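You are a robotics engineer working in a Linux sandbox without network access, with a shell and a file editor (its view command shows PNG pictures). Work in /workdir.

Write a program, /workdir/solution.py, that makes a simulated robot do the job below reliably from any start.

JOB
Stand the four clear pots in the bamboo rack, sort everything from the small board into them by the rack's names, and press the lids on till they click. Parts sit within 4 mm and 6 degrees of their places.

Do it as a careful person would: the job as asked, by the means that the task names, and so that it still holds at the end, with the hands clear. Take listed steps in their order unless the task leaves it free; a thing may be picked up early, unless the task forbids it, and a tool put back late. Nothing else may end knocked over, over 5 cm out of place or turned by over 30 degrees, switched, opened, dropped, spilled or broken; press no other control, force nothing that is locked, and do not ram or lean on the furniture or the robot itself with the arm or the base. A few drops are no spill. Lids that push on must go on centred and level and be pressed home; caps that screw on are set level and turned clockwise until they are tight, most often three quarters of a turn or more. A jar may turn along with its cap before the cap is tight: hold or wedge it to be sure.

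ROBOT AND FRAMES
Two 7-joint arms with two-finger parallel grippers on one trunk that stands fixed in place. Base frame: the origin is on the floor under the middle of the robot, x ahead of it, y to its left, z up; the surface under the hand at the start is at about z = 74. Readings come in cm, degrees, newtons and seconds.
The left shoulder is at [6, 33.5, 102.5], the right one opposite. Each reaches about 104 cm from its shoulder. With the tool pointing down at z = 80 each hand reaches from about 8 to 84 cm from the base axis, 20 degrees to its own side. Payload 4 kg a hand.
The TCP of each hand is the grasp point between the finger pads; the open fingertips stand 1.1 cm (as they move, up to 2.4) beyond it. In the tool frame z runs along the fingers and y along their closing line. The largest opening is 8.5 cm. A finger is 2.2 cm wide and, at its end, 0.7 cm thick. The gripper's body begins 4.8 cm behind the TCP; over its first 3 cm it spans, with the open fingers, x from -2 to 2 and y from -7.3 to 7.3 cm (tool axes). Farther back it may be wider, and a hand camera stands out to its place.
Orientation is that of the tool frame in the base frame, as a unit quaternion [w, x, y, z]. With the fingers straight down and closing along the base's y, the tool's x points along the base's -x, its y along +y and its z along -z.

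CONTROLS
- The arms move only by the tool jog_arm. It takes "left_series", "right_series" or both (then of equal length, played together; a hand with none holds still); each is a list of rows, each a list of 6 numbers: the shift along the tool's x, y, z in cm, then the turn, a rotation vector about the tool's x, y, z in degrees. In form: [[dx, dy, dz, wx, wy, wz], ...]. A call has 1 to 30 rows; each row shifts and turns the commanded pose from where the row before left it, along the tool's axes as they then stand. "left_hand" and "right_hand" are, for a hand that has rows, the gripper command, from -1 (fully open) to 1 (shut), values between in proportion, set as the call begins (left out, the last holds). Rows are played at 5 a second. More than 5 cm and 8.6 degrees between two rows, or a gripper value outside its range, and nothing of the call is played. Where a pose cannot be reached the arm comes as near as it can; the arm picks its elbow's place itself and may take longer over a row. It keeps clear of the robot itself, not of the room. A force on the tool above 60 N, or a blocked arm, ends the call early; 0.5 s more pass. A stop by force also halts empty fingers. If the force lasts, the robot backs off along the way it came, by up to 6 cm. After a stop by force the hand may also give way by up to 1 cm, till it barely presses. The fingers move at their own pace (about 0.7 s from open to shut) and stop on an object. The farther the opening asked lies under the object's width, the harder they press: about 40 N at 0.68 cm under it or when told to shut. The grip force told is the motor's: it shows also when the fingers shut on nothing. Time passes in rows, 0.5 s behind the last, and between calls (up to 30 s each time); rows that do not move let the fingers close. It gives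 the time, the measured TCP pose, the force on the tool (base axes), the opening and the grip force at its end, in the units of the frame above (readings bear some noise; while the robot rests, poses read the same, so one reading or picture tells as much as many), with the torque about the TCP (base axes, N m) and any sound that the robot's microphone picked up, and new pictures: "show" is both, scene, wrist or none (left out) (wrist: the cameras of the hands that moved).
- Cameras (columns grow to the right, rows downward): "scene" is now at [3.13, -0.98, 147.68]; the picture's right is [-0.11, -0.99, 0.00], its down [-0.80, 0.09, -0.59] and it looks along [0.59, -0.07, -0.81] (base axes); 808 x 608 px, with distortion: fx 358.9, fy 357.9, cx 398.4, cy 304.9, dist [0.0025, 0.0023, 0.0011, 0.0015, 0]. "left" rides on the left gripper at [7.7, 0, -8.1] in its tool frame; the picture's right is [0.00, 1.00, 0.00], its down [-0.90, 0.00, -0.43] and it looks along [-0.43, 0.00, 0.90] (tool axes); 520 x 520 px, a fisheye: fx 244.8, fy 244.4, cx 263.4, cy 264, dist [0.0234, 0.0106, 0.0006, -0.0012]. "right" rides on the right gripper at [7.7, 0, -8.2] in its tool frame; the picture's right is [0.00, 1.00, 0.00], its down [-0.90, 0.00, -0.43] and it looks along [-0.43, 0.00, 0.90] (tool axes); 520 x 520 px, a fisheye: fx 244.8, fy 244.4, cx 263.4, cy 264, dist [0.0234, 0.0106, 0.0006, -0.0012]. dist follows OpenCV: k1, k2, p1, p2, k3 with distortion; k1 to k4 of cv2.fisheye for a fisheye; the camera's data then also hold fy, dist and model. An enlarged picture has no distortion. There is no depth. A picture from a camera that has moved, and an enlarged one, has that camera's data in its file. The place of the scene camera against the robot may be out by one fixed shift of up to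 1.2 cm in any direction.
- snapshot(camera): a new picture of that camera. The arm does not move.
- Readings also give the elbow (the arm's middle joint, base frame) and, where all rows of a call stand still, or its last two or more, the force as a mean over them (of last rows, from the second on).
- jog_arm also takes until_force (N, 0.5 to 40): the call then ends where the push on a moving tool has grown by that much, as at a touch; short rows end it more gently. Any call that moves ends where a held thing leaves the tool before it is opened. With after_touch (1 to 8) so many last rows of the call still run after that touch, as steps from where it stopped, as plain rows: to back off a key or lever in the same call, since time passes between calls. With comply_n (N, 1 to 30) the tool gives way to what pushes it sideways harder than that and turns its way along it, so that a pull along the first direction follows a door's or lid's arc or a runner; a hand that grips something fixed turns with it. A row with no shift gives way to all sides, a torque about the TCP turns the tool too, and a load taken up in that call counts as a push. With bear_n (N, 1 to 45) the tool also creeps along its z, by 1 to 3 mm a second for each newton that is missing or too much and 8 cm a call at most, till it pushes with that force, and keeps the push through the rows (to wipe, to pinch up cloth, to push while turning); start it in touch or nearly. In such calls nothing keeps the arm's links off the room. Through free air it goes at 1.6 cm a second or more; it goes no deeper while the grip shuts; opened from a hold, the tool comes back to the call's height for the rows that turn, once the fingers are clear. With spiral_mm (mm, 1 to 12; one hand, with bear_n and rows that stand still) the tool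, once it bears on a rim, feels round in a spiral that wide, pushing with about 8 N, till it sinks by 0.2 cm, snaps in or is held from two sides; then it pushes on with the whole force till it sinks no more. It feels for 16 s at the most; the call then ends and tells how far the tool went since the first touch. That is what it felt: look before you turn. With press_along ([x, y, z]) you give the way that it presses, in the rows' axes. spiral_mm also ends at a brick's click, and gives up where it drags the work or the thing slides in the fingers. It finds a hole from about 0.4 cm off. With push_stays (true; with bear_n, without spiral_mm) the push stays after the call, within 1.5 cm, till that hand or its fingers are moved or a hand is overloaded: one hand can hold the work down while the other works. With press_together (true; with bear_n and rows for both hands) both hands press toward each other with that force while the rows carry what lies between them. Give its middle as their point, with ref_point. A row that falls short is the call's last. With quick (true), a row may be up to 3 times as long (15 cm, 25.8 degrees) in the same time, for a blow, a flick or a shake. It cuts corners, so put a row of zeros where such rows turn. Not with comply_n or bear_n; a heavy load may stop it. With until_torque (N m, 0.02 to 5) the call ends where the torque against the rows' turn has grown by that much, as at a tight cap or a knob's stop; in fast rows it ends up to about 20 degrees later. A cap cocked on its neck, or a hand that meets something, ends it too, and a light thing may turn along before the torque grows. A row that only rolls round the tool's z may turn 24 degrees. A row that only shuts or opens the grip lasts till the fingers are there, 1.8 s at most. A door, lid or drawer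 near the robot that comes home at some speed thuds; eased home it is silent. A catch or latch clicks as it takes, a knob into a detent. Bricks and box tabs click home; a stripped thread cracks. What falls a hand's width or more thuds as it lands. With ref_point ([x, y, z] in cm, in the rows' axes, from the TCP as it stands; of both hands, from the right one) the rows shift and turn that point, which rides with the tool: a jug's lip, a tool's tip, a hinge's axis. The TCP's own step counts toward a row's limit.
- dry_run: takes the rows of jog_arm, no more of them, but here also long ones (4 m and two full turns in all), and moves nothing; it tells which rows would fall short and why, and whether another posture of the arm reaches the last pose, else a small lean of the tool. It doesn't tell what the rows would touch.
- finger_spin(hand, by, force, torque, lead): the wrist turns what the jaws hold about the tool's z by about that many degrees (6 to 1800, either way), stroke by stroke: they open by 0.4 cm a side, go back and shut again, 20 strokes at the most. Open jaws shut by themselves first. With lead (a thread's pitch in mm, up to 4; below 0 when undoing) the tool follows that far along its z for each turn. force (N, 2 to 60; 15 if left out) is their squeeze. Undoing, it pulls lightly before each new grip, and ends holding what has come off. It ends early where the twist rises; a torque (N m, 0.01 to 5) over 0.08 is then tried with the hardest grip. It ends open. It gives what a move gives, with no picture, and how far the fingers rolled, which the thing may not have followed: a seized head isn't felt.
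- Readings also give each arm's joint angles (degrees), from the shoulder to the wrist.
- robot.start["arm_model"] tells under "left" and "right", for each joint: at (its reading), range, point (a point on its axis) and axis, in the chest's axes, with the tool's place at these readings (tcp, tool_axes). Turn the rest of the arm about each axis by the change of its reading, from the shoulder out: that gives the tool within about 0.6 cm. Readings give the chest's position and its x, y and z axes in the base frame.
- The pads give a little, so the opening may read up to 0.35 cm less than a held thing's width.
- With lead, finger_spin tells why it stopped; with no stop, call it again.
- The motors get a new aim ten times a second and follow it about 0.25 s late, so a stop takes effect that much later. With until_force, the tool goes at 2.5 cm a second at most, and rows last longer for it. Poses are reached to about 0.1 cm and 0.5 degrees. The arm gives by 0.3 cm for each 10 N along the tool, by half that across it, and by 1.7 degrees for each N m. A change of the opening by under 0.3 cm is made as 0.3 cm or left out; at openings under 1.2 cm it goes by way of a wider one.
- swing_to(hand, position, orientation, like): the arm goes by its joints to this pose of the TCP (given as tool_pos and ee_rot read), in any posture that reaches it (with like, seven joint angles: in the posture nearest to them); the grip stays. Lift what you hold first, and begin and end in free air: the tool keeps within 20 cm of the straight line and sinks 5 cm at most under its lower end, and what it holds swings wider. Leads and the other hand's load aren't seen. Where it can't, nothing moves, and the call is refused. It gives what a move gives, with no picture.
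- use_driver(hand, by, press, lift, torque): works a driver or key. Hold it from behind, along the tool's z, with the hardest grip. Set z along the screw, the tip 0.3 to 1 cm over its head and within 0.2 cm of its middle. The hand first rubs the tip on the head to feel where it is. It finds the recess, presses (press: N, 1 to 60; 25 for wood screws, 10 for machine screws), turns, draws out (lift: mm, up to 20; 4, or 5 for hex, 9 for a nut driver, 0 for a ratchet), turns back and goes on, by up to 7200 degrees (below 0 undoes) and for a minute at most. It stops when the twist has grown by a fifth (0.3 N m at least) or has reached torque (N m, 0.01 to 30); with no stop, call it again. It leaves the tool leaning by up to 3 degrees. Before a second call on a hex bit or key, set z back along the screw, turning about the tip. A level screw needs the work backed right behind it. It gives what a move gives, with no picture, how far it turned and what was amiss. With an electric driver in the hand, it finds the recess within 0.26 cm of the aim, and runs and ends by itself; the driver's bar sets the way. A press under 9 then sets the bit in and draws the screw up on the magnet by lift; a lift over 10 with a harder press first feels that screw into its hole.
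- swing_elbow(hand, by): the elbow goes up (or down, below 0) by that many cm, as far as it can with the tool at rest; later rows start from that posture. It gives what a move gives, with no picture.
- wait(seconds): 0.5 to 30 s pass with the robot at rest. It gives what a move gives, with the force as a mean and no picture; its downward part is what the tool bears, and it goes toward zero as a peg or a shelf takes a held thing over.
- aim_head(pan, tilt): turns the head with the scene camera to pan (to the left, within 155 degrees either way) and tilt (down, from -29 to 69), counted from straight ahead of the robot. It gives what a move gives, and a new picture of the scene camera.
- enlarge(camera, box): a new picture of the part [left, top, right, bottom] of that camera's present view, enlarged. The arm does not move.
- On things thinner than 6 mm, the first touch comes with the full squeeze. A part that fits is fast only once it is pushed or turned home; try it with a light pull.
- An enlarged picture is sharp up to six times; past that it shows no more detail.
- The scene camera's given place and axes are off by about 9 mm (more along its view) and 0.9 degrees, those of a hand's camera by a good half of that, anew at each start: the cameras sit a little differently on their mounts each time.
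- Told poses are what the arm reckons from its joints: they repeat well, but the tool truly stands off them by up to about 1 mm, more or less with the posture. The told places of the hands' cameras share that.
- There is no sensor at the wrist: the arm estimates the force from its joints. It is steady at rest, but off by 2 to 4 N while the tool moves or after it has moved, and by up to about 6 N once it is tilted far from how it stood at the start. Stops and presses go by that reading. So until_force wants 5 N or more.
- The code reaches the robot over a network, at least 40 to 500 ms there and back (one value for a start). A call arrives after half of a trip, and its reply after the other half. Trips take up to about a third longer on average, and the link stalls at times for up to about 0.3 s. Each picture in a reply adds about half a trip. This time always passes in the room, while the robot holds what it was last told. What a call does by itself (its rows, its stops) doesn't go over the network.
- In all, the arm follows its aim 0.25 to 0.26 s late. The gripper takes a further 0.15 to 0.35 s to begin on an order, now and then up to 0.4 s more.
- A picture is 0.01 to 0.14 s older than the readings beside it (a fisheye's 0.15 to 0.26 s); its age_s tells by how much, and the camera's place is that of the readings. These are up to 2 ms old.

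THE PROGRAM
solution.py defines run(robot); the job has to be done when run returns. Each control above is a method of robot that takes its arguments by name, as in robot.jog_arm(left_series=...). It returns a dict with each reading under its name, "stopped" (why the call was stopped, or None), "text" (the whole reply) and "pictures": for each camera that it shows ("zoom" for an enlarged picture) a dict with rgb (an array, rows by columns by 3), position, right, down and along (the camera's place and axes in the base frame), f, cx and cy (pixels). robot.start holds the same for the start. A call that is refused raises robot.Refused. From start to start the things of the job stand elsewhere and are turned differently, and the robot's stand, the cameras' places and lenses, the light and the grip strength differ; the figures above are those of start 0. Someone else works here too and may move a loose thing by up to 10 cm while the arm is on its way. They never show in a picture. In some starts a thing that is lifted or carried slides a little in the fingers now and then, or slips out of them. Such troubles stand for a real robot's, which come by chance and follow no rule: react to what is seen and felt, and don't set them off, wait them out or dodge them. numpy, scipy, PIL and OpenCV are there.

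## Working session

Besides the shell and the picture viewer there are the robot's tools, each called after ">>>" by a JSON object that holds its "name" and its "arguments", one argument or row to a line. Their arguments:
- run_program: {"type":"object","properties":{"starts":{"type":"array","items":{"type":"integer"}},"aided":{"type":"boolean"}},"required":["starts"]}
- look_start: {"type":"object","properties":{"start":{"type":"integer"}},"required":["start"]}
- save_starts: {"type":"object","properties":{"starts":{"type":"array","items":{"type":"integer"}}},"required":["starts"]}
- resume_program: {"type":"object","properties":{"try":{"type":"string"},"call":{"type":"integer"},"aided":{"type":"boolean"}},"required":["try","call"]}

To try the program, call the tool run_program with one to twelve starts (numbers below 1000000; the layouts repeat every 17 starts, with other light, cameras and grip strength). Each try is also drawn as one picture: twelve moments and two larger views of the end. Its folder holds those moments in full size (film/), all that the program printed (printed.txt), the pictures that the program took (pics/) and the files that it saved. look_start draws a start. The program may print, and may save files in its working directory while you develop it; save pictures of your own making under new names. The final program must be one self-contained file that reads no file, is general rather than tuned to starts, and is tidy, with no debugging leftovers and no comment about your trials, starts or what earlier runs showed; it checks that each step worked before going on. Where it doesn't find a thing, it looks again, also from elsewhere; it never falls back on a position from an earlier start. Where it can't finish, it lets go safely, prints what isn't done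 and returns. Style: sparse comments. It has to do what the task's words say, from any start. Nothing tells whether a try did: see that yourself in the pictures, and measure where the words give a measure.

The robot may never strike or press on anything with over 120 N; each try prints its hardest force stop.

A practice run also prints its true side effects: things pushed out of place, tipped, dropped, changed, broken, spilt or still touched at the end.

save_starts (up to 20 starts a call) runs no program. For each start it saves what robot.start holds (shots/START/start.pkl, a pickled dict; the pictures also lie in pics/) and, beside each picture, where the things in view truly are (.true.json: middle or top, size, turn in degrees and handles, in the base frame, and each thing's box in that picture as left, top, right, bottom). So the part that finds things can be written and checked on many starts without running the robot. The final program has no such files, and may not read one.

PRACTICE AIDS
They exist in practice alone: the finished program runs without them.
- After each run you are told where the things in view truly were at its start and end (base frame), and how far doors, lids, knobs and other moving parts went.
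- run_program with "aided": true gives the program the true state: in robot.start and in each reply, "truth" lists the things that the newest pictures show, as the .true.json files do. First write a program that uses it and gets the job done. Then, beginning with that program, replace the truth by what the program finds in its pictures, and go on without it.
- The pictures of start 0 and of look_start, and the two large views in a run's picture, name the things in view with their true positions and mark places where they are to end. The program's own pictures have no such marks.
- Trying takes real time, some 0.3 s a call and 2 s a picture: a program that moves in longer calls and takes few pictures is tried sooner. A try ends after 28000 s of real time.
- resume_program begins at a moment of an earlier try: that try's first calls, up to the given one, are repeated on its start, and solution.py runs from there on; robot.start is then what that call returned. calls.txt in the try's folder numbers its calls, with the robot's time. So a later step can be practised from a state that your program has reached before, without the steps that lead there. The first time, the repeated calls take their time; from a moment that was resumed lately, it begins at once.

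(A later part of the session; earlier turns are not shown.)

```bash
cd /workdir/dev; cat parts/40_find.py
```

```text
# ---------------------------------------------------------------- finding things

SURE = {"pot": 0.55, "lid": 0.5, "onion": 0.58, "rack": 0.4}
# Lightness against the surroundings, redness and grain.
GREEN_TRAITS = {"jalapeno": (-0.35, -0.33, 0.014), "thyme": (-0.43, -0.11, 0.03), "scallion": (0.2, -0.29, 0.035)}
TRAIT_SPREAD = 0.15, 0.07, 0.01
# Places along a piece, and its half width there.
GREEN_SHAPES = {"jalapeno": ((-2.9, -2.4, -1.9, 0, 1.8, 2.9), (0.15, 0.3, 0.95, 1.05, 0.75, 0.25)),
                "thyme": ((-2.8, -1.6, -1.1, 0, 1.9, 2.8), (0.25, 0.25, 0.6, 1.0, 1.2, 0.6)),
                "scallion": ((-3.15, 3.15), (1.55, 1.55))}


class Colours:
    """Which materials the colours could be."""

    def __init__(self, rgb):
        red, self.light, blue = np.moveaxis(np.log(np.maximum(rgb, 0) + 0.04), -1, 0)
        self.red, self.blue = red, blue = red - self.light, blue - self.light
        self.wood = (red > 0.09) & (blue < -0.38)
        self.teal = (red < -0.35) & (blue > np.minimum(red + 0.1, -0.6))
        self.leaf = (red < 0.03 - 0.04 * (blue + 0.45)) & (blue < -0.42) & ~self.teal
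        self.paper = (self.light + 2 * (red - blue) > 0.3) & (blue > -0.33) & (red > -0.05)
        self.skin = (blue < -0.12) & (blue > -0.85) & (red > -0.1) & (red < np.minimum(0.05 - 0.3 * blue, 0.19))


def box(half_u, half_v, u0=0.0, v0=0.0):
    return lambda u, v: (np.abs(u - u0) < half_u) & (np.abs(v - v0) < half_v)


def frame(half_u, half_v, width, v0=0.0):
    return lambda u, v: box(half_u + width, half_v + width)(u, v - v0) & ~box(half_u, half_v)(u, v - v0)


def band(inner, outer):
    return lambda u, v: (np.hypot(u, v) >= inner) & (np.hypot(u, v) < outer)


def leafy(kind, grown=0.0):
    places, widths = GREEN_SHAPES[kind]
    return lambda u, v: (np.abs(v) < np.interp(u, places, widths) + grown) & (np.abs(u) < places[-1] + grown)


def matches(chart, layers, reach, least, spacing, yaws=(0,)):
    """Poses, best first, where the weighted means of (image, shape, weight) layers add up to enough."""
    x, y = chart.step * np.mgrid[-chart.cells(reach):chart.cells(reach) + 1, -chart.cells(reach):chart.cells(reach) + 1]
    scores = np.zeros((len(yaws),) + chart.points.shape[:2], np.float32)
    for score, yaw in zip(scores, yaws):
        c, s, _ = heading(yaw)
        for image, shape, weight in layers:
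            kernel = shape(c * x + s * y, c * y - s * x).astype(np.float32)
            score += cv2.filter2D(image.astype(np.float32), -1, weight * kernel / kernel.sum(), borderType=cv2.BORDER_CONSTANT)
    best, found = scores.max(axis=0), []
    for row, column in peaks(best, least, chart.cells(spacing / 2)):
        pose = Pose(chart.points[row, column], about_z(yaws[scores[:, row, column].argmax()]))
        if all(flat_distance(pose.p, other.p) > spacing for other in found):
            found.append(pose)
    return found


def find_table(view, z):
    """The part of the work area that is table top, which is bluer than floor and wall."""
    chart = Chart(WORK_AREA, z, 0.25)
    blue = np.where(view.shows(chart.points), Colours(blur(view.sample(chart.points), 1)).blue, -0.3)
    edges = []
    for profile in np.percentile(blue, 85, axis=1), np.percentile(blue[chart.cells(20):], 85, axis=0):
        rise = (profile[4:] - profile[:-4])[:chart.cells(24)] * (profile[4:][:chart.cells(24)] > -0.1)
        edges.append(rise.argmax() + 2 if rise.max() > 0.035 else 0)
    near, right, _ = chart.points[tuple(edges)]
    return (near, WORK_AREA[0][1]), (right, WORK_AREA[1][1])


def find_sheets(view, area, z):
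    """Instruction sheets that stand on the table, each by the middle of its bottom edge."""
    chart = Chart(area, z, 0.4)
    colours = Colours(blur(view.sample(chart.points), 0.5))
    warmth = np.where(colours.wood, 0, colours.red - colours.blue)
    warmer, lighter = (ndimage.correlate1d(image, [-1, 0, 0, 0, 1], axis=0) for image in (warmth, colours.light))
    edge = np.clip(warmer / 0.07, -1, 1) * (lighter > 0) * view.shows(chart.points)
    paper = np.clip(warmth / 0.1, 0, 1)
    layers = [(edge, box(SHEET_HALF, 0.6), 1), (paper, box(SHEET_HALF, 1, v0=1.2), 2), (paper, box(SHEET_HALF + 2, 1, v0=1.2), -2)]
    return [Thing("sheet", pose) for pose in matches(chart, layers, 24, 0.45, 36, np.arange(-116, -63, 1.0))]


def read_labels(view, rack):
    """The name in front of each well, by likeness to the names written out."""
    v, u = np.mgrid[0.85:-0.85:-0.05, -4.7:4.7:0.05]
    likeness = []
    for along in WELL_ALONG:
        light = view.sample(rack.pose @ np.dstack([u + along, v + STRIP_MIDDLE, 0 * u])).mean(axis=2)
        ink = 1 - light / blur(cv2.dilate(light, disc(12)), 8)
        likeness.append([max(cv2.matchTemplate(ink, written(name, width), cv2.TM_CCOEFF_NORMED).max()
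                             for width in np.arange(0.9, 1.2, 0.02)) for name in WANTED])
    wells, names = optimize.linear_sum_assignment(likeness, maximize=True)
    return {list(WANTED)[name]: int(well) for well, name in zip(wells, names)}


def written(name, letter_width):
    page = np.zeros((200, 1000), np.uint8)
    cv2.putText(page, name.upper(), (20, 150), cv2.FONT_HERSHEY_SIMPLEX, 4, 255, 12)
    x, y, width, height = cv2.boundingRect(page)
    size = min(176, int(20 * letter_width * len(name))), 24
    word = cv2.resize(page[y:y + height, x:x + width], size, interpolation=cv2.INTER_AREA)
    return blur(np.pad(word, ((2, 2), ((180 - size[0]) // 2,) * 2)), 2)


def find_rack(view, area, z, known):
    chart = Chart(area, z + RACK_HEIGHT, 0.5)
    colours = Colours(blur(view.sample(chart.points), 0.5))
    layers = [(colours.paper, box(*STRIP_HALF, v0=STRIP_MIDDLE), 0.4), (colours.wood, frame(*STRIP_HALF, 1, STRIP_MIDDLE), 0.7),
              (colours.wood, box(*RACK_HALF), 0.2), (colours.wood, frame(*RACK_HALF, 1.5), -0.3)]
    guesses = matches(chart, layers, 24, 0.3, 8, range(-180, 1, 2))[:4]
    guesses += [Pose(at_height(known.p, chart.z), known.pose.R)] if known else []
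    fits = [fit(view, Thing("rack", pose), sliding(0.7, 2)) for pose in guesses]
    if DEBUG: print([(f.pose.p[:2].round(), round(float(f.support), 2), round(float(f.shown), 2)) for f in fits])
    best = max(fits, key=lambda seen: seen.support * seen.shown, default=None)
    return best.pose if best and best.support > SURE["rack"] else None


def find_board(view, area, z):
    chart = Chart(area, z + BOARD_HEIGHT, 0.5)
    wood = Colours(blur(view.sample(chart.points), 0.5)).wood
    layers = [(wood, box(*BOARD_HALF), 1), (wood, frame(*BOARD_HALF, 1.5), -1)]
    fits = [fit(view, Thing("board", pose), sliding(0.5, 2)) for pose in matches(chart, layers, 17, 0.55, 30, range(-90, 90, 3))]
    return next((Thing("board", seen.pose) for seen in fits if seen.support > 0.3), None)


def find_pots(view, area, z):
    chart = Chart(area, z + RIM_HEIGHT + WELL_FLOOR / 2, 0.12)
    rgb = blur(view.sample(chart.points), 0.7)
    ridge = np.tanh(cv2.morphologyEx(rgb, cv2.MORPH_TOPHAT, disc(3)).max(axis=2) / (rgb.mean(axis=2) + 0.1) / 0.15)
    layers = [(ridge, band(RIM_RADIUS - 0.2, RIM_RADIUS + 0.2), 1), (ridge, band(RIM_RADIUS - 1, RIM_RADIUS + 1), -1)]
    return confirmed(view, "pot", matches(chart, layers, 5.5, 0.1, 6)[:8])


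def find_lids(view, area, z):
    guesses = []
    for height in PLUG_DEPTH, 3.5, WELL_FLOOR + RIM_HEIGHT + 0.5:
        chart = Chart(area, z + height, 0.25)
        teal = Colours(blur(view.sample(chart.points), 0.7)).teal
        layers = [(teal, band(0, LID_RADIUS - 0.2), 1), (teal, band(LID_RADIUS, LID_RADIUS + 1), -0.5)]
        guesses += matches(chart, layers, 6, 0.55, 6)
    return confirmed(view, "lid", guesses)


def confirmed(view, kind, guesses):
    """The guesses whose outline shows, moved onto it, clearest first."""
    fits = [fit_freely(view, Thing(kind, pose), *((0.2, 0.03, 0) if kind == "onion" else (0.5, 0.03, 3))) for pose in guesses]
    things = []
    for seen in sorted(fits, key=lambda seen: -seen.support):
        if seen.support > SURE[kind] and seen.shown > 0.35:
            if not any(near(Thing(kind, Pose(view.onto(seen.pose.p, other.p[2]))), other) for other in things):
                things.append(Thing(kind, seen.pose))
                things[-1].support = seen.support, seen.shown
    return things


def find_pieces(view, area, z, known):
    greens = find_greens(view, area, z, known)
    lifts = (0, 1.4, 2.8) if view.fisheye else (0,)
    onions = confirmed(view, "onion", [pose for lift in lifts for pose in round_shapes(view, area, z + lift)])
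    return greens + [onion for onion in onions
                     if not any(covers(green, view.onto(onion.p, green.p[2]), 0.3) for green in greens)]


def round_shapes(view, area, z):
    """Places where an onion's outline runs round a pale, yellowish middle."""
    radius = HALF_SIZE["onion"][2]
    chart = Chart(area, z + radius, 0.2)
    skin = blur(Colours(blur(view.sample(chart.points), 0.7)).skin & view.shows(chart.points), 4)
    likely = skin > max(0.6, np.sort(skin, axis=None)[-min(skin.size, 20000)])
    if not likely.any():
        return []
    middles = chart.points[likely][:, None]
    outward = unit(np.cross(view.pose.p - middles, ring(24)))
    inner, outer = (view.sample(middles + (radius + step) * outward) for step in (-0.15, 0.2))
    roundness = np.zeros_like(skin)
    roundness[likely] = np.tanh(norm(inner - outer, axis=2) / (inner.mean(axis=2) + 0.1) / 0.3).mean(axis=1)
    return [Pose(chart.points[cell]) for cell in peaks(roundness * skin, 0.35, chart.cells(0.8))[:16]]


def find_greens(view, area, z, known):
    """Jalapenos, thyme and scallions, each with its x axis along its length."""
    coarse = Chart(area, z + 1.0, 0.3)
    leaf = Colours(view.sample(coarse.points)).leaf & view.shows(coarse.points)
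    found = []
    for spot in matches(coarse, [(leaf, band(0, 1.2), 1)], 1.5, 0.45, 2):
        if not any(covers(piece, spot.p, 0.4) for piece in found):
            likely = [thing.kind for thing in known if flat_distance(thing.p, spot.p) < 3]
            found += shape_of_green(view, Chart(around(spot.p, 6.5), coarse.z, 0.13), found, likely)
    return found


def covers(piece, points, margin):
    local = piece.pose.inverse() @ points
    return box(*np.add(HALF_SIZE[piece.kind][:2], margin))(local[..., 0], local[..., 1])


def shape_of_green(view, chart, others, likely):
    """The piece in the middle of a chart, if there is one."""
    colours, spot = Colours(blur(view.sample(chart.points), 0.8)), chart.points.mean(axis=(0, 1))
    free, distance = view.shows(chart.points), norm(chart.points - spot, axis=2)
    for other in others:
        free &= ~covers(other, chart.points, 0.2)
    leaf = colours.leaf & free
    surround = free & ~leaf & (np.abs(distance - 4.2) < 0.9)
    if surround.sum() < 60:
        return []
    lighter = colours.light - np.median(colours.light[surround])
    grain = np.minimum(np.abs(lighter - blur(lighter, 1.5)), 0.04)
    stalks = free & (lighter > 0.1) & (colours.blue < -0.08) & ~colours.wood
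    ends = {"thyme": [(grain, box(0.6, 0.6, -2), 10)], "scallion": [(stalks & ~leaf, box(1.4, 1.5, -1.4), 0.4)]}
    readings = []
    for kind in GREEN_SHAPES:
        layers = [(leaf, leafy(kind), 1), (leaf, lambda u, v: leafy(kind, 0.7)(u, v) & ~leafy(kind)(u, v), -1), *ends.get(kind, [])]
        pieces = [Thing(kind, pose) for pose in matches(chart, layers, 4.2, 0.4, 3, range(0, 360, 5))]
        for piece in [piece for piece in pieces if covers(piece, spot, 0.5)][:1]:
            body = leaf & covers(piece, chart.points, -0.2)
            traits = np.percentile(lighter[body], 80), np.percentile(colours.red[body], 30), np.percentile(grain[body], 30)
            readings.append((norm(np.subtract(traits, GREEN_TRAITS[kind]) / TRAIT_SPREAD) - 2 * (kind in likely), piece))
    return [piece for _, piece in sorted(readings, key=lambda reading: reading[0])[:1]]
```

```bash
cd /workdir/dev; cat parts/50_world.py parts/60_arm.py
```

```text
# ---------------------------------------------------------------- what is where

def box_distance(points, middle, half):
    excess = np.abs(points - middle) - half
    return norm(np.maximum(excess, 0), axis=-1) + np.minimum(excess.max(axis=-1), 0)


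def distance_to(kind, local):
    """Signed distance from points in a thing's own frame to its surface."""
    x, y, z = np.moveaxis(local, -1, 0)
    profile = np.stack([np.hypot(x, y), z], axis=-1)
    if kind == "pot":
        radius = RIM_RADIUS + np.clip(z / RIM_HEIGHT, -1, 0) * (RIM_RADIUS - FOOT_RADIUS)
        return np.hypot(profile[..., 0] - radius, np.maximum(z, 0)) - RIM_THICKNESS / 2
    if kind == "lid":
        return np.minimum(box_distance(profile, 0, (LID_RADIUS, LID_THICKNESS)), box_distance(profile, 0, (KNOB_RADIUS, KNOB_TOP)))
    if kind == "board":
        return box_distance(local, (0, 0, -BOARD_HEIGHT), (*BOARD_HALF, BOARD_HEIGHT))
    if kind == "rack":
        from_well = np.hypot(np.abs(x[..., None] - WELL_ALONG).min(axis=-1), y - WELL_BACK)
        hollow = np.minimum(WELL_RADIUS - from_well, z + RACK_HEIGHT - WELL_FLOOR - POT_FLOOR)
        return np.maximum(box_distance(local, (0, 0, -RACK_HEIGHT), (*RACK_HALF, RACK_HEIGHT)), hollow)
    if kind == "sheet":
        c, s, _ = heading(SHEET_LEAN)
        beyond = np.stack([np.abs(x) - SHEET_HALF, np.maximum(z * s - y * c, (y - SHEET_DEPTH) * c + z * s), z - SHEET_HEIGHT])
        return norm(np.maximum(beyond, 0), axis=0) + np.minimum(beyond.max(axis=0), 0) - WIDE_BERTH
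    rounding = min(HALF_SIZE[kind])
    return box_distance(local, 0, np.subtract(HALF_SIZE[kind], rounding)) - rounding


def spheres_of(kind):
    """Rows of x, y, z, radius that stand for a carried thing."""
    if kind == "pot":
        rings = [(RIM_RADIUS - 0.2, -0.2), (FOOT_RADIUS - 0.2, 0.4 - RIM_HEIGHT), (FOOT_RADIUS / 2, 0.4 - RIM_HEIGHT)]
        return np.vstack([np.c_[radius * ring(16) + z * UP, np.full(16, 0.4)] for radius, z in rings])
    if kind == "lid":
        return np.vstack([np.c_[radius * ring(16), np.full(16, PLUG_DEPTH)] for radius in (2, LID_RADIUS - PLUG_DEPTH)])
    length, width, radius = HALF_SIZE[kind]
    return np.unique([(x * (length - radius), y * (width - radius), 0, radius)
                      for x in (-1, -0.5, 0, 0.5, 1) for y in (-1, 1)], axis=0)


def hull_of(kind):
    """Points round what a carried thing hides from a camera; a clear pot hides nothing."""
    if kind == "lid":
        return np.vstack([(LID_RADIUS + 0.15) * ring(36) + z * UP for z in (0, LID_THICKNESS)])
    return 1.1 * np.array(list(product((1, -1), repeat=3))) * HALF_SIZE.get(kind, 0)


def height_of(kind):
    """How far a thing's origin lies above what it stands on."""
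    return {"pot": RIM_HEIGHT, "lid": PLUG_DEPTH}.get(kind) or HALF_SIZE[kind][2]


class World:
    def __init__(self):
        self.table, self.area = TABLE_GUESS, WORK_AREA
        self.rack = self.board = None
        self.sheets, self.things = [], []

    def all(self, *kinds):
        return [thing for thing in self.things if thing.kind in kinds]

    def lacks(self, kind):
        return len(self.all(kind)) < EXPECTED[kind]

    def is_new(self, thing):
        return not any(near(thing, other) for other in self.things)

    def seat(self, well, kind="pot"):
        """Where a pot's rim stands in this well, or a lid on that pot."""
        height = WELL_FLOOR + RIM_HEIGHT + RIM_THICKNESS / 2 * (kind == "lid")
        return at_height(self.rack.pose @ [WELL_ALONG[well], WELL_BACK, 0], self.table + height)

    def well_at(self, p, within):
        return next((well for well in WELLS if flat_distance(p, self.seat(well)) < within), None)

    def well_of(self, thing):
        """The well that a pot stands in, or whose pot holds a piece or bears a lid."""
        if thing.kind in WANTED:
            return None if self.piled(thing) else self.well_at(thing.p, FOOT_RADIUS)
        upright = thing.pose.tilt < 5 and abs(thing.p[2] - self.seat(0, thing.kind)[2]) < 0.6
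        return self.well_at(thing.p, 0.45) if upright else None

    def piled(self, piece):
        """Whether an onion lies on others in a pot, too high for the lid."""
        top = piece.p[2] + height_of(piece.kind)
        in_pot = self.well_at(piece.p, FOOT_RADIUS) is not None
        return piece.kind == "onion" and in_pot and top > self.seat(0, "lid")[2] - PLUG_DEPTH / 2

    def behind_pot(self, view, piece):
        wells = [self.well_at(view.onto(piece.p, self.table + z), RIM_RADIUS + 0.5) for z in (RACK_HEIGHT, RIM_HEIGHT)]
        return any(self.at(well, "pot") for well in wells)

    def at(self, well, *kinds):
        return [thing for thing in self.all(*kinds) if well is not None and self.well_of(thing) == well]

    def levels(self):
        return [self.table + z for z in (WELL_FLOOR + POT_FLOOR, RACK_HEIGHT, BOARD_HEIGHT, 0)]

    def ground(self, p):
        floor, rack, board, table = self.levels()
        if self.well_at(p, WELL_RADIUS) is not None:
            return floor
        for thing, half, level in (self.rack, RACK_HALF, rack), (self.board, BOARD_HALF, board):
            if thing and box(*half)(*(thing.pose.inverse() @ p)[:2]):
                return level
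        return table

    def rest(self, view, piece):
        """Slide a piece along its line of sight till it lies on something."""
        length, _, height = HALF_SIZE[piece.kind]
        if self.piled(piece):
            return piece
        for level in self.levels():
            p = view.onto(piece.p, level + height)
            if self.ground(p) == level:
                break
        ends = [self.ground(p + side * (length - 0.8) * piece.pose.R[:, 0]) for side in (1, -1)]
        if level == self.table and piece.kind != "onion" and max(ends) > level:
            p = view.onto(p, (level + max(ends)) / 2 + height)
        piece.pose = Pose(p, piece.pose.R)
        return piece

    def filled_rack(self):
        """The rack with what shows uppermost at each well."""
        parts = []
        for well, along in enumerate(WELL_ALONG):
            top = self.at(well, "lid") or self.at(well, "pot")
            parts.append(Thing(top[0].kind, Pose(self.rack.pose.inverse() @ top[0].p)) if top
                         else Thing("well", Pose(np.array([along, WELL_BACK, -WELL_BEVEL]))))
        return replace(self.rack, parts=tuple(parts))

    def move_rack(self, pose):
        for thing in self.things:
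            if self.well_at(thing.p, FOOT_RADIUS) is not None:
                thing.pose = pose @ self.rack.pose.inverse() @ thing.pose
        self.rack = Thing("rack", pose)

    def gaps(self, spheres, without=()):
        """The least gap to the wall and to each thing nearby, for each set of spheres."""
        points, radii = spheres[..., :3], spheres[..., 3]
        gaps = [(points[..., 1] - self.area[1][0] - WIDE_BERTH - radii).min(axis=-1)]
        low = points[..., :2][points[..., 2] - radii < self.table + 12]
        for thing in [self.rack, self.board, *self.sheets, *self.things]:
            if thing is None or thing in without:
                continue
            if thing.kind in ("rack", "board", "sheet") or (np.abs(low - thing.p[:2]).max(axis=1) < 11).any():
                give = 0.5 if thing.kind in WANTED and self.well_of(thing) is not None else 0
                gaps.append((distance_to(thing.kind, thing.pose.inverse() @ points) - radii).min(axis=-1) + give)
        return np.stack(gaps, axis=-1)

    def crowding(self, spheres, without=()):
        """A cost for passing close to things; infinite for touching one."""
        gaps = self.gaps(spheres, without)
        clear = (gaps.min(axis=-1) > 0.1) & ((spheres[..., 2] - spheres[..., 3]).min(axis=-1) > self.table + 0.1)
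        return np.where(clear, 2 * np.sum(np.maximum(1 - gaps / 0.7, 0) ** 2, axis=-1), np.inf)


# ---------------------------------------------------------------- arms

class Link:
    """Calls the robot and keeps its newest readings."""

    def __init__(self, robot):
        self.robot, self.readings, self.snapped = robot, robot.start, False

    def __call__(self, control, **arguments):
        try:
            reply = getattr(self.robot, control)(**arguments)
        except self.robot.Refused as refusal:
            raise Setback(f"{control} was refused: {refusal}") from refusal
        if "left_tool_pos" in reply:
            self.readings = reply
        self.snapped |= any(word in str(reply.get("heard")) for word in ("snap", "click"))
        return reply


class Chain:
    """An arm's joints, to foresee where it goes on a path."""

    def __init__(self, model, chest):
        self.zero, self.limits = np.array(model["at"], float), np.array(model["range"], float)
        self.points, self.axes = chest @ model["point"], unit(np.array(model["axis"], float)) @ chest.R.T
        self.tool = chest @ Pose(np.array(model["tcp"], float), np.array(model["tool_axes"], float).T)

    def forward(self, angles):
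        motion, points, axes = Pose(np.zeros(3)), [], []
        for point, axis, angle in zip(self.points, self.axes, angles - self.zero):
            points.append(motion @ point)
            axes.append(motion.R @ axis)
            R = turn(axis * angle)
            motion = motion @ Pose(point - R @ point, R)
        return motion @ self.tool, np.array(points), np.array(axes)

    def follow(self, angles, poses):
        """The joint angles at the end and spheres for the links all along, or None near a limit."""
        allowed = np.minimum(JOINT_MARGIN, self.room(angles) - 2)
        links = []
        for pose in poses:
            for _ in range(2):
                tool, points, axes = self.forward(angles)
                slopes = np.vstack([np.cross(axes, tool.p - points).T / 30, axes.T])
                miss = np.r_[np.degrees(pose.p - tool.p) / 30, turn_vector(pose.R @ tool.R.T)]
                angles = angles + slopes.T @ np.linalg.solve(slopes @ slopes.T + 1e-4 * np.eye(6), miss)
            if norm(miss) > 2 or (self.room(angles) < allowed).any():
                return None
            links.append(np.vstack([np.linspace(points[1], points[3], 6)[2:], np.linspace(points[3], points[5], 6)[1:]]))
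        return angles, np.dstack([links, np.full((len(links), 9), LINK_RADIUS)])

    def room(self, angles):
        return np.minimum(angles - self.limits[:, 0], self.limits[:, 1] - angles)


def finger_spheres(opening, closed):
    """Rows of x, y, z, radius in the tool frame, for fingers on their way between two openings."""
    inner, tip = opening / 2, fingertip(closed)
    finger = [(x, inner + 0.35, tip - 0.35, 0.35) for x in (-0.8, 0, 0.8)]
    finger += [(x, inner + 0.65, tip - z, 0.65) for x in (-0.5, 0.5) for z in (1.3, 2.1, 2.9, 3.6)]
    return np.vstack([finger, np.multiply(finger, (1, -1, 1, 1))])


def hand_spheres(opening, closed, load=None):
    inner, tip = opening / 2, fingertip(closed)
    knuckle = [(x, inner + y, tip - z, r) for x in (-0.5, 0.5) for y, z, r in ((0.9, 4.8, 0.9), (2.1, 5.2, 1.15))]
    knuckle += [(0, inner / 2 + 3.7, -5.3, 1.9), (0, 5.2, -7.6, 2.1)]
    body = [(0, 0, -8.2, 4.0), (0, 0, -11.5, 4.3), (8.5, 0, -10, 3), (-4.5, 0, -11, 2.7), (5, 2.5, -15, 3), (5, -2.5, -15, 3),
            (0, 0, -16, 4.5), (0, 0, -21, 4.5), (0, 0, -26, 5.5)]
    hand = [finger_spheres(opening, closed), knuckle, np.multiply(knuckle, (1, -1, 1, 1)), body]
    return np.vstack(hand + ([load.spheres] if load else []))


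def carried(poses, spheres):
    points = spheres[..., :3] @ np.array([pose.R.T for pose in poses]) + np.array([pose.p for pose in poses])[:, None]
    return np.dstack([points, np.broadcast_to(spheres[..., 3], points.shape[:2])])


@dataclass
class Load:
    thing: Thing
    grip: Pose
    width: float

    @staticmethod
    def of(thing, grasp):
        grip = grasp.pose.inverse() @ thing.pose
        return Load(thing, Pose(grip.p * (1, thing.kind == "pot", 1), grip.R), grasp.width)

    @property
    def release(self):
        return min(self.width + (0.8 if self.thing.kind in WANTED else 1.6), FULL_OPENING)

    @property
    def spheres(self):
        spheres = spheres_of(self.thing.kind)
        return np.c_[self.grip @ spheres[:, :3], spheres[:, 3]]


class Arm:
    def __init__(self, link, hand):
        start = link.readings
        self.link, self.hand, self.side = link, hand, SIDE[hand]
        self.chain = Chain(start["arm_model"][hand], Pose(np.array(start["chest position"]), np.array(start["chest axes"]).T))
        self.shoulder = self.chain.points[1]
        self.home = Pose(np.array(HOME[hand][0], float), hand_turn(HOME[hand][1]))
        _, links = self.chain.follow(np.array(HOME[hand][2], float), [self.home])
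        self.parked = np.vstack([carried([self.home], hand_spheres(FULL_OPENING, FULL_OPENING))[0], links[0]])
        self.load, self.asked = None, FULL_OPENING

    def reading(self, name):
        return np.array(self.link.readings[f"{self.hand}_{name}"], float)

    @property
    def pose(self):
        return Pose(self.reading("tool_pos"), from_quaternion(self.reading("ee_rot")))

    @property
    def state(self):
        return self.pose, self.reading("joint angles")

    @property
    def width(self):
        return float(np.clip(self.reading("width"), 0, FULL_OPENING))

    def twist(self, pose):
        """The wrist's roll, counted from the one direction that it cannot pass."""
        return self.side * (yaw_and_lean(pose.R)[0] - bearing(pose.p - WRIST * pose.axis - self.shoulder)) % 360

    def effort(self, pose):
        stretch = max(norm(pose.p + rise * UP - WRIST * pose.axis - self.shoulder) for rise in (0, 5))
        twist = self.twist(pose)
        if stretch > 71.5 or not 20 < twist < 340:
            return np.inf
        return (max(stretch - 63, 0) / 6) ** 2 + (max(45 - twist, 0) / 25) ** 2 + ((twist - 110) / 200) ** 2

    def between(self, start, stops, step=3.0, spin=6.0):
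        """Poses along straight legs; the hand turns about the vertical the way that its wrist allows."""
        poses = []
        for a, b in zip([start, *stops], stops):
            (yaw, lean), (last_yaw, last_lean) = yaw_and_lean(a.R), yaw_and_lean(b.R)
            roll = self.side * (self.twist(b) - self.twist(a))
            swing = roll + wrap(last_yaw - yaw - roll)
            count = int(np.ceil(max(norm(b.p - a.p) / step, (abs(swing) + norm(last_lean - lean)) / spin)))
            poses += [Pose(a.p + t * (b.p - a.p), hand_turn(yaw + t * swing, *(lean + t * (last_lean - lean))))
                      for t in [*np.linspace(0, 1, count + 1)[1:], 1]]
        return poses

    def jog(self, rows, opening=None, **options):
        if opening is not None:
            self.asked = opening
            options[f"{self.hand}_hand"] = float(np.clip(1 - 2 * opening / FULL_OPENING, -1, 1))
        reply = self.link("jog_arm", **{f"{self.hand}_series": rows}, **options)
        if self.load and not self.holds():
            load, self.load = self.load, None
            self.jog([STILL] * 5, self.asked)
            if self.holds() and abs(self.width - load.width) < 0.4:
                self.load = load
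                raise Setback(f"the {load.thing.kind} slid in the fingers")
            self.let_go(load.release)
            raise Setback(f"the {load.thing.kind} slipped out of the fingers")
        return reply

    def holds(self):
        return self.width > max(self.asked + 0.04, 0.2) and self.reading("gripper_force") > 2

    def play(self, poses, opening=None, **options):
        """Run through the poses; tells why it stopped, if it did."""
        steps = [a.inverse() @ b for a, b in zip([self.pose, *poses], poses)]
        rows = [step.p.tolist() + turn_vector(step.R).tolist() for step in steps]
        for first in range(0, len(rows), 30):
            reply = self.jog(rows[first:first + 30], opening, **options)
            if reply["stopped"] or "out of reach" in reply["text"]:
                return reply["stopped"] or "out of reach"
            opening = None
        return None

    def go(self, stops, opening=None):
        pace = (3.0, 6.0) if self.load else (4.5, 8.0)
        trouble = self.play(self.between(self.pose, stops, *pace), opening)
        if not trouble and self.miss(stops[-1]) > 0.3:
            trouble = self.play(self.between(self.pose, stops[-1:]))
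        if trouble or self.miss(stops[-1]) > 0.8:
            raise Setback(f"the {self.hand} hand did not arrive ({trouble})")

    def miss(self, goal):
        return norm(self.pose.p - goal.p) + 0.1 * norm(turn_vector(goal.R @ self.pose.R.T))

    def feel(self, goal, force=6.0):
        """Go slowly till the goal or a touch; tells how far short of the goal it ended."""
        start = self.pose
        self.play(self.between(start, [goal], 0.5, 2.0), until_force=force)
        return float((goal.p - self.pose.p) @ unit(goal.p - start.p))

    def squeeze(self, width, force):
        """Close by small steps from about this width till the fingers press with the force."""
        for opening in np.arange(width + 0.15, max(width - 1.9, 0.9), -0.3):
            self.jog([STILL] * 3, opening)
            if self.holds() and self.reading("gripper_force") > force:
                break

    def let_go(self, opening):
        self.load = None
        self.jog([STILL] * 4, opening)

    def swing(self, pose):
        self.link("swing_to", hand=self.hand, position=pose.p.tolist(), orientation=to_quaternion(pose.R), like=HOME[self.hand][2])
```

```bash
cd /workdir/dev; cat parts/70_plan.py parts/75_eyes.py
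```

```text
# ---------------------------------------------------------------- planning

@dataclass
class Option:
    """A pose of the tool to take or leave a thing. Grasps of one style allow the same placings."""
    cost: float
    pose: Pose
    opening: float
    width: float
    style: tuple = ()

    @property
    def hover(self):
        return self.pose.shifted(-HOVER * self.pose.axis)


def grips_on_pot(pot):
    for yaw, side, pitch in product(range(0, 360, 15), (1, -1), (0, 12, -12, 24, -24)):
        pose = pot.pose @ Pose(side * (RIM_RADIUS - 0.07) * heading(yaw + 90) - 0.3 * UP, hand_turn(yaw, 0, pitch))
        yield Option((pitch / 15) ** 2, pose, 2.3, 0.5, (side, pitch)), np.zeros((1, 4))


def grips_on_lid(lid):
    for yaw, pitch in product(np.arange(0, 360, 7.5), (0, 10, -10, *range(18, 37, 6), *range(-36, -17, 6))):
        c, s, _ = heading(abs(pitch))
        pad = lid.pose @ Pose((LID_THICKNESS + 0.2 + c + 1.1 * s) * UP, hand_turn(yaw, 0, pitch))
        pose = pad.shifted((1 - fingertip(2 * KNOB_RADIUS)) * pad.axis)
        yield Option((pitch / 20) ** 2, pose, 4.5, 2 * KNOB_RADIUS, (pitch,)), np.zeros((1, 4))


def closing_lines(kind):
    """Rows of yaw against the piece's length, cost, width, best place along the fingers' edge, and leeway there."""
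    length, breadth, _ = HALF_SIZE[kind]
    if kind == "onion":
        # Held off centre, an onion can be set against the pot's wall, which leaves room for the others.
        return [(yaw, 0, 2 * breadth, place, 0.3) for yaw in range(0, 360, 15) for place in (0.55, -0.55)]
    across = [(yaw + skew, (skew / 12) ** 2, 2 * breadth, 0, 0.7) for yaw in (0, 180) for skew in (0, 12, -12, 24, -24)]
    return across + [(yaw + skew, 5 + (skew / 10) ** 2, 2 * length, 0, 0.25) for yaw in (90, 270) for skew in (0, 10, -10)]


def grips_on_piece(piece):
    leans = (0, 0), (0, 15), (0, -15), (0, 30), (0, -30), (15, 0), (-15, 0), (30, 0), (-30, 0)
    for (yaw, cost, width, place, leeway), (roll, pitch), spare in product(closing_lines(piece.kind), leans, (1.1, 1.9)):
        R = hand_turn(bearing(piece.pose.R[:, 0]) + yaw, roll, pitch)
        slides = place * np.array([1, 0.5, 0]) if place else (0, 0.3, -0.3, 0.6, -0.6, 1.2, -1.2, 1.8, -1.8)
        x, y, depth = np.array(list(product(slides, (0, 0.3, -0.3), (0.85, 0.7, 0.5, 0.3)))).T
        costs = ((x - place) / leeway) ** 2 + (y / 0.6) ** 2 + ((0.85 - depth) / 0.3) ** 2
        cost += (pitch / 22) ** 2 + (roll / 18) ** 2
        pose = Pose(piece.p - fingertip(width) * R[:, 2], R)
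        yield Option(cost, pose, min(width + spare, FULL_OPENING), width, (width, place)), np.c_[np.c_[x, y, depth] @ R.T, costs]


class Planner:
    def __init__(self, world, arms):
        self.world, self.arms, self.tried = world, arms, []

    def ranked(self, arm, trials, without, load=None, closing_on=None):
        """Options that are within reach and clear, best first. Each trial comes with rows of shift and cost."""
        options = []
        for option, shifts in trials:
            effort = arm.effort(option.pose.shifted(shifts[0, :3]))
            if effort < np.inf:
                effort += 3 * sum(norm(pose.p - option.pose.p) < 2.5 and norm(turn_vector(pose.R @ option.pose.R.T)) < 20
                                  for pose in self.tried)
                stages = [(hand_spheres(option.opening, option.width, load), without)]
                stages += [(finger_spheres(option.width, option.width), [closing_on])] if closing_on else []
                crowding = [self.world.crowding(carried([option.pose], spheres) + shifts[:, None] * (1, 1, 1, 0), ignored)
                            for spheres, ignored in stages]
                costs = option.cost + effort + shifts[:, 3] + np.max(crowding, axis=0)
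                options.append(replace(option, cost=costs.min(), pose=option.pose.shifted(shifts[costs.argmin(), :3])))
        return sorted((option for option in options if option.cost < np.inf), key=lambda option: option.cost)

    def grasps(self, arm, thing):
        if thing.kind in WANTED:
            return self.ranked(arm, grips_on_piece(thing), (), closing_on=thing)
        return self.ranked(arm, (grips_on_pot if thing.kind == "pot" else grips_on_lid)(thing), [thing])

    def placings(self, arm, load, spots):
        """Ways to leave a load at one of the spots, which are rows of position and cost."""
        kind, trials, without = load.thing.kind, [], [load.thing]
        if kind in WANTED:
            turns = [(hand_turn(yaw, roll, pitch), (roll / 20) ** 2 + (pitch / 20) ** 2) for yaw in range(0, 360, 15)
                     for roll, pitch in ((0, 0), (0, 15), (0, -15), (15, 0), (-15, 0))]
        else:
            turns = [(about_z(yaw) @ load.grip.R.T, 0) for yaw in range(0, 360, 10)]
            well = self.world.well_at(spots[0], 1)
            without += [] if well is None else [self.world.rack, *self.world.at(well, "pot", *WANTED)]
        for R, cost in turns:
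            slope = 0 if kind == "onion" else (R @ load.grip.R)[2, 0]
            trials.append((Option(cost + 8 * slope ** 2, Pose(-R @ load.grip.p, R), load.release, load.width), spots))
        return self.ranked(arm, trials, without, load)

    def above(self, load, pose):
        """The pose before a placing: just over the rack for a pot, else over the rims."""
        lowest = (carried([pose], load.spheres)[0] @ (0, 0, 1, -1)).min()
        clear = {"pot": RACK_HEIGHT + 1.4, "lid": WELL_FLOOR + RIM_HEIGHT + 3.2}.get(load.thing.kind, WELL_FLOOR + RIM_HEIGHT + 1.6)
        return pose.shifted(max(self.world.table + clear - lowest, 1.5) * UP)

    def route(self, arm, state, goal, opening, load=None, then=()):
        """Stops on a clear, low way to the goal from which the arm can go on to the poses `then`, and its state there."""
        (start, angles), world = state, self.world
        spheres = hand_spheres(opening, opening, load)
        hang = max(pose.p[2] - (carried([pose], spheres)[0] @ (0, 0, 1, -1)).min() for pose in (start, goal))
        front = [world.rack.pose @ [(world.rack.pose.inverse() @ pose.p)[0], -RACK_HALF[1] - 3, 0] for pose in (start, goal)]
        middle = world.rack.pose @ [0, -RACK_HALF[1] - 3, 0]
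        corners = [[], [(goal.p[0], start.p[1])], [(start.p[0], goal.p[1])], front[1:], front, [middle]]
        others = [world.seat(well) for well in WELLS
                  if min(flat_distance(world.seat(well), pose.p) for pose in (start, goal)) > 2 * RIM_RADIUS - 2]
        ways = []
        for height, corner, R in product((3.4, 5.6, 7.5, 10.2, 15, 22) if load else (7.5, 10.2, 15, 22), corners, (goal.R, start.R)):
            level = world.table + height + hang
            first, last = start.raised_to(level), goal.raised_to(level)
            stops = [first, *(Pose(at_height(p, min(first.p[2], last.p[2])), R) for p in corner), last]
            length = norm(np.diff([stop.p for stop in stops], axis=0), axis=1).sum()
            if corner or R is goal.R:
                ways.append((0.02 * length + 0.3 * len(corner) + 0.3 * height, stops))
        best = np.inf, None, None
        for cost, stops in sorted(ways, key=lambda way: way[0]):
            if cost >= best[0]:
                break
            poses = arm.between(stops[0], stops[1:], 1.5)
            hand = carried(poses, spheres)
            gap = world.gaps(hand, [load.thing] if load else []).min()
            cost += 3 * max(2 - gap, 0) ** 2
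            if load and load.thing.kind in WANTED:
                cost += 0.3 * sum(flat_distance(pose.p, seat) < RIM_RADIUS + 1.5 for pose in poses for seat in others)
            if gap > 0.5 and cost < best[0]:
                poses = arm.between(start, [*stops, goal, *then], 5, 12)
                end = arm.chain.follow(angles, poses)
                if end and self.clear_of_robot(arm, np.hstack([carried(poses, spheres), end[1]])):
                    best = cost, [*stops, goal], (poses[-1], end[0])
        return best[1:]

    def clear_of_robot(self, arm, spheres):
        other = next(other for other in self.arms if other is not arm).parked
        gaps = norm(spheres[..., None, :3] - other[:, :3], axis=-1) - spheres[..., None, 3] - other[:, 3]
        links = spheres[:, -9:]
        return gaps.min() > 1.5 and self.world.gaps(links).min() > 0

    def choose(self, thing, spots, arms=None):
        """The arm and grasp that best take a thing to one of the spots."""
        plans = []
        for arm in arms or self.arms:
            styles = {}
            for grasp in self.grasps(arm, thing):
                if grasp.style not in styles:
                    styles[grasp.style] = self.placings(arm, Load.of(thing, grasp), spots)[:1]
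                travel = 0.004 * norm(turn_vector(grasp.pose.R @ arm.pose.R.T)) + 0.6 * (arm.miss(grasp.hover) > 3.5)
                plans += [(grasp.cost + placing.cost + travel, arm, grasp) for placing in styles[grasp.style]]
        for _, arm, grasp in sorted(plans, key=lambda plan: plan[0])[:20]:
            _, state = self.route(arm, arm.state, grasp.hover, grasp.opening, then=[grasp.pose])
            if state and self.delivery(arm, state, Load.of(thing, grasp), spots):
                return arm, grasp
        return None

    def delivery(self, arm, state, load, spots):
        for placing in self.placings(arm, load, spots)[:6]:
            stops, _ = self.route(arm, state, self.above(load, placing.pose), load.width, load, [placing.pose])
            if stops:
                return placing, stops
        return None

    def lookout(self, spot):
        """An arm, and a pose that it can get to, from which its camera looks down on a spot."""
        poses = [Pose(at_height(spot, self.world.table + 16) + 4 * heading(yaw), hand_turn(yaw, 0, pitch))
                 for yaw in range(0, 360, 30) for pitch in (0, 25)]
        options = sorted(product(self.arms, poses), key=lambda option: option[0].effort(option[1]) + option[1].inverse().tilt / -20)
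        for arm, pose in options[:8]:
            if arm.effort(pose) < np.inf and self.route(arm, arm.state, pose, arm.width)[0]:
                return arm, pose
        raise Setback("there is no way to look there")

    def spots_in(self, well, kind):
        seat = self.world.seat(well, kind)
        if kind not in WANTED:
            return np.r_[seat, 0][None]
        floor = at_height(seat, self.world.levels()[0] + height_of(kind))
        inside = self.world.at(well, *WANTED)
        more = len(inside) + 1 < WANTED[kind]
        radii, spots = (0.8, 1.4, 1.7, 2.0, 2.2) if kind == "onion" else (0.3, 0.8, 1.3), []
        for radius, way, drop in product(radii, ring(16), (0.15, 0.7, 1.3, 2, 2.8)):
            p = floor + radius * way
            apart = np.array([flat_distance(p, other.p) - 2 * HALF_SIZE[kind][1] for other in inside])
            packing = 4 * (radii[-1] - radius) + np.maximum(apart, 0).sum() if more else 0.3 * radius
            spots.append([*(p + drop * UP), packing + 6 * np.maximum(-apart, 0).sum() + 1.5 * drop])
        return np.array(spots)

    def resting_spots(self, thing):
        """Roomy places that both arms reach, on the board if it can be."""
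        world, spots = self.world, []
        (near, _), _ = world.area
        reach = max(spheres_of(thing.kind) @ (1, 0, 0, 1)) + 0.8
        for p in Chart(((near + reach + 3, 64), (-22, 24)), 0, 2.0).points.reshape(-1, 3):
            grounds = {world.ground(p + reach * way) for way in ring(8)}
            ground = grounds.pop()
            if grounds or ground not in world.levels()[2:]:
                continue
            p = at_height(p, ground + height_of(thing.kind) + 0.15)
            room = world.gaps(np.r_[at_height(p, ground + 1), reach][None], [thing, world.board]).min()
            stretch = max(flat_distance(p, arm.shoulder) for arm in self.arms)
            cost = max(4 - room, 0) ** 2 / 3 + (max(stretch - 60, 0) / 5) ** 2 + (ground == world.table)
            spots.append([*p, cost + 0.02 * flat_distance(p, thing.p)])
        return np.array(sorted(spots, key=lambda spot: spot[3])[:12]).reshape(-1, 4)


# ---------------------------------------------------------------- looking

class Eyes:
    """Keeps the world up to date from pictures."""

    def __init__(self, link, world):
        self.link, self.world = link, world
        self.mounts = {name: Mount() for name in ("scene", *HANDS)}
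        self.dismissed = []

    def overview(self, pan):
        picture = self.link("aim_head", pan=pan, tilt=50)["pictures"]["scene"]
        whole, tiles = View(picture, Mount(), self.world.table), []
        for ys in (12, 54), (-26, 16), (-64, -22):
            corners = whole.project(list(product(WORK_AREA[0], ys, [self.world.table])))
            box = np.clip([corners.min(axis=0), corners.max(axis=0)], 0, whole.rgb.shape[1::-1])
            tiles.append(self.link("enlarge", camera="scene", box=box.astype(int).ravel().tolist())["pictures"]["zoom"])
        return View(stitch(tiles), self.mounts["scene"], self.world.table)

    def look(self, arm):
        picture = self.link("snapshot", camera=arm.hand)["pictures"][arm.hand]
        view = View(picture, self.mounts[arm.hand], self.world.table, arm.pose)
        view.hide_gripper(arm.width)
        return view

    def survey(self):
        world = self.world
        for pan in 0, -15, 15:
            view = self.overview(pan)
            world.area = area = find_table(view, world.table)
            rack = find_rack(view, area, world.table, world.rack)
            if rack:
                break
        else:
            raise Setback("the rack is not in sight")
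        world.move_rack(rack)
        world.move_rack(fit(view, world.filled_rack(), sliding(0.2, 0.5)).pose)
        world.board = find_board(view, area, world.table) or world.board
        world.sheets = find_sheets(view, ((world.rack.p[0] + 3, 100), (area[1][0], 85)), world.table)
        found = self.sight(view, area, EXPECTED)
        self.take_stock([thing for thing in found if not (thing.kind in WANTED and world.behind_pot(view, thing))])
        return view

    def dismiss(self, thing):
        self.world.things.remove(thing)
        self.dismissed.append(thing)

    def doubts(self, thing):
        return sum(near(thing, other) for other in self.dismissed)

    def take_stock(self, found):
        """What is at the wells is known from close by. Older or doubtful sightings count only while a kind is short."""
        world, earlier = self.world, self.world.things
        world.things = [thing for thing in earlier if world.well_at(thing.p, FOOT_RADIUS) is not None]
        trusted, doubtful = ([thing for thing in found if self.doubts(thing) == count] for count in (0, 1))
        for thing in trusted + earlier + doubtful:
            if world.is_new(thing) and (thing in trusted or world.lacks(thing.kind)):
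                world.things.append(thing)

    def sight(self, view, area, kinds, level=None):
        """The things of these kinds that a view shows in an area; pieces are sought near the level."""
        world, found = self.world, []
        for sheet in world.sheets:
            view.blank(sheet.pose @ [(x, z * np.tan(np.radians(SHEET_LEAN)), z)
                                     for x in (-SHEET_HALF, SHEET_HALF) for z in (1.5, SHEET_HEIGHT)])
        for kind, finder in ("pot", find_pots), ("lid", find_lids):
            if kind in kinds:
                found += [self.settle(view, thing) for thing in finder(view, area, world.table)]
        if any(kind in WANTED for kind in kinds):
            pieces = find_pieces(view, area, level or world.table + BOARD_HEIGHT / 2, world.things)
            found += [world.rest(view, piece) for piece in pieces]
        return [thing for thing in found if thing.kind in kinds]

    def settle(self, view, thing):
        """Stand a pot or lid on the level below it, unless it lies askew."""
        world, free = self.world, fit_freely(view, thing, 0.2, 0.02, 2)
        levels = [world.seat(0, thing.kind)[2], *np.add(world.levels()[1:], height_of(thing.kind))]
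        for level, ground in zip(levels, world.levels()):
            p = view.onto(free.pose.p, level)
            if max(world.ground(p + 3.4 * way) for way in ring(12)) == ground:
                seen = fit_freely(view, Thing(thing.kind, Pose(p)), 0.3, 0.015, 0)
                if seen.support > 0.8 * free.support and norm(seen.pose.p - p) < 0.4 + 0.04 * norm(view.pose.p - p):
                    return Thing(thing.kind, Pose(view.onto(seen.pose.p, level)))
        return Thing(thing.kind, free.pose)

    def check_rack(self, view):
        seen = fit(view, self.world.filled_rack(), sliding(0.3, 0.6))
        if seen.support < SURE["rack"]:
            raise Setback("the rack is not where it was seen")
        self.world.move_rack(seen.pose)

    def locate(self, view, thing):
        """Update a thing from a close view, also if it has been moved; one that isn't there is forgotten."""
        world = self.world
        found = [] if thing.kind in WANTED else [self.settle(view, seen) for seen in confirmed(view, thing.kind, [thing.pose])]
        found = found or self.sight(view, around(thing.p, 14), [thing.kind], thing.p[2] - height_of(thing.kind))
        found = [seen for seen in found if near(seen, thing) or world.is_new(seen)]
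        if not found:
            self.dismiss(thing)
            raise Setback(f"the {thing.kind} is not where it was seen")
        thing.pose = min(found, key=lambda seen: flat_distance(seen.p, thing.p)).pose

    def check_grip(self, view, load):
        """Measure how a pot or lid hangs in the fingers."""
        pads = view.tool @ Pose(1.2 * UP)
        slack = (0.5, 0.1, 0.4, 3, 4, 2) if load.thing.kind == "pot" else (0.4, 0.08, 0.3, 0.7, 3, 0)
        parts = (Thing("foot", Pose(-RIM_HEIGHT * UP)),) if load.thing.kind == "pot" else ()
        seen = fit(view, Thing(load.thing.kind, view.tool @ load.grip, parts), slack, pads)
        if seen.support < 0.4:
            raise Setback(f"the {load.thing.kind} cannot be made out in the fingers")
        load.grip = view.tool.inverse() @ seen.pose

    def find_seat(self, view, well, load):
        """Where the load has to go, measured in the picture that shows them both."""
        world = self.world
        view.blank(view.tool @ load.grip @ hull_of(load.thing.kind))
        self.check_rack(view)
        for pot in world.at(well, "pot"):
            seen = fit(view, pot, sliding(0.15))
            if seen.support > 0.4:
                return at_height(seen.pose.p, world.seat(well, load.thing.kind)[2])
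        return world.seat(well, load.thing.kind)

    def inspect(self, view, well):
        """Note what shows in a pot, and return it. What was put there and is hidden now stays noted."""
        world = self.world
        sighted = self.sight(view, around(world.seat(well), 7), WANTED, world.levels()[0])
        seen, noted = ([piece for piece in pieces if world.well_at(piece.p, FOOT_RADIUS) == well]
                       for pieces in (sighted, world.all(*WANTED)))
        for piece in seen:
            same = [other for other in noted if other.kind == piece.kind]
            if same:
                other = min(same, key=lambda other: flat_distance(other.p, piece.p))
                noted.remove(other)
                world.things.remove(other)
            if same or world.lacks(piece.kind):
                world.things.append(piece)
        return seen
```

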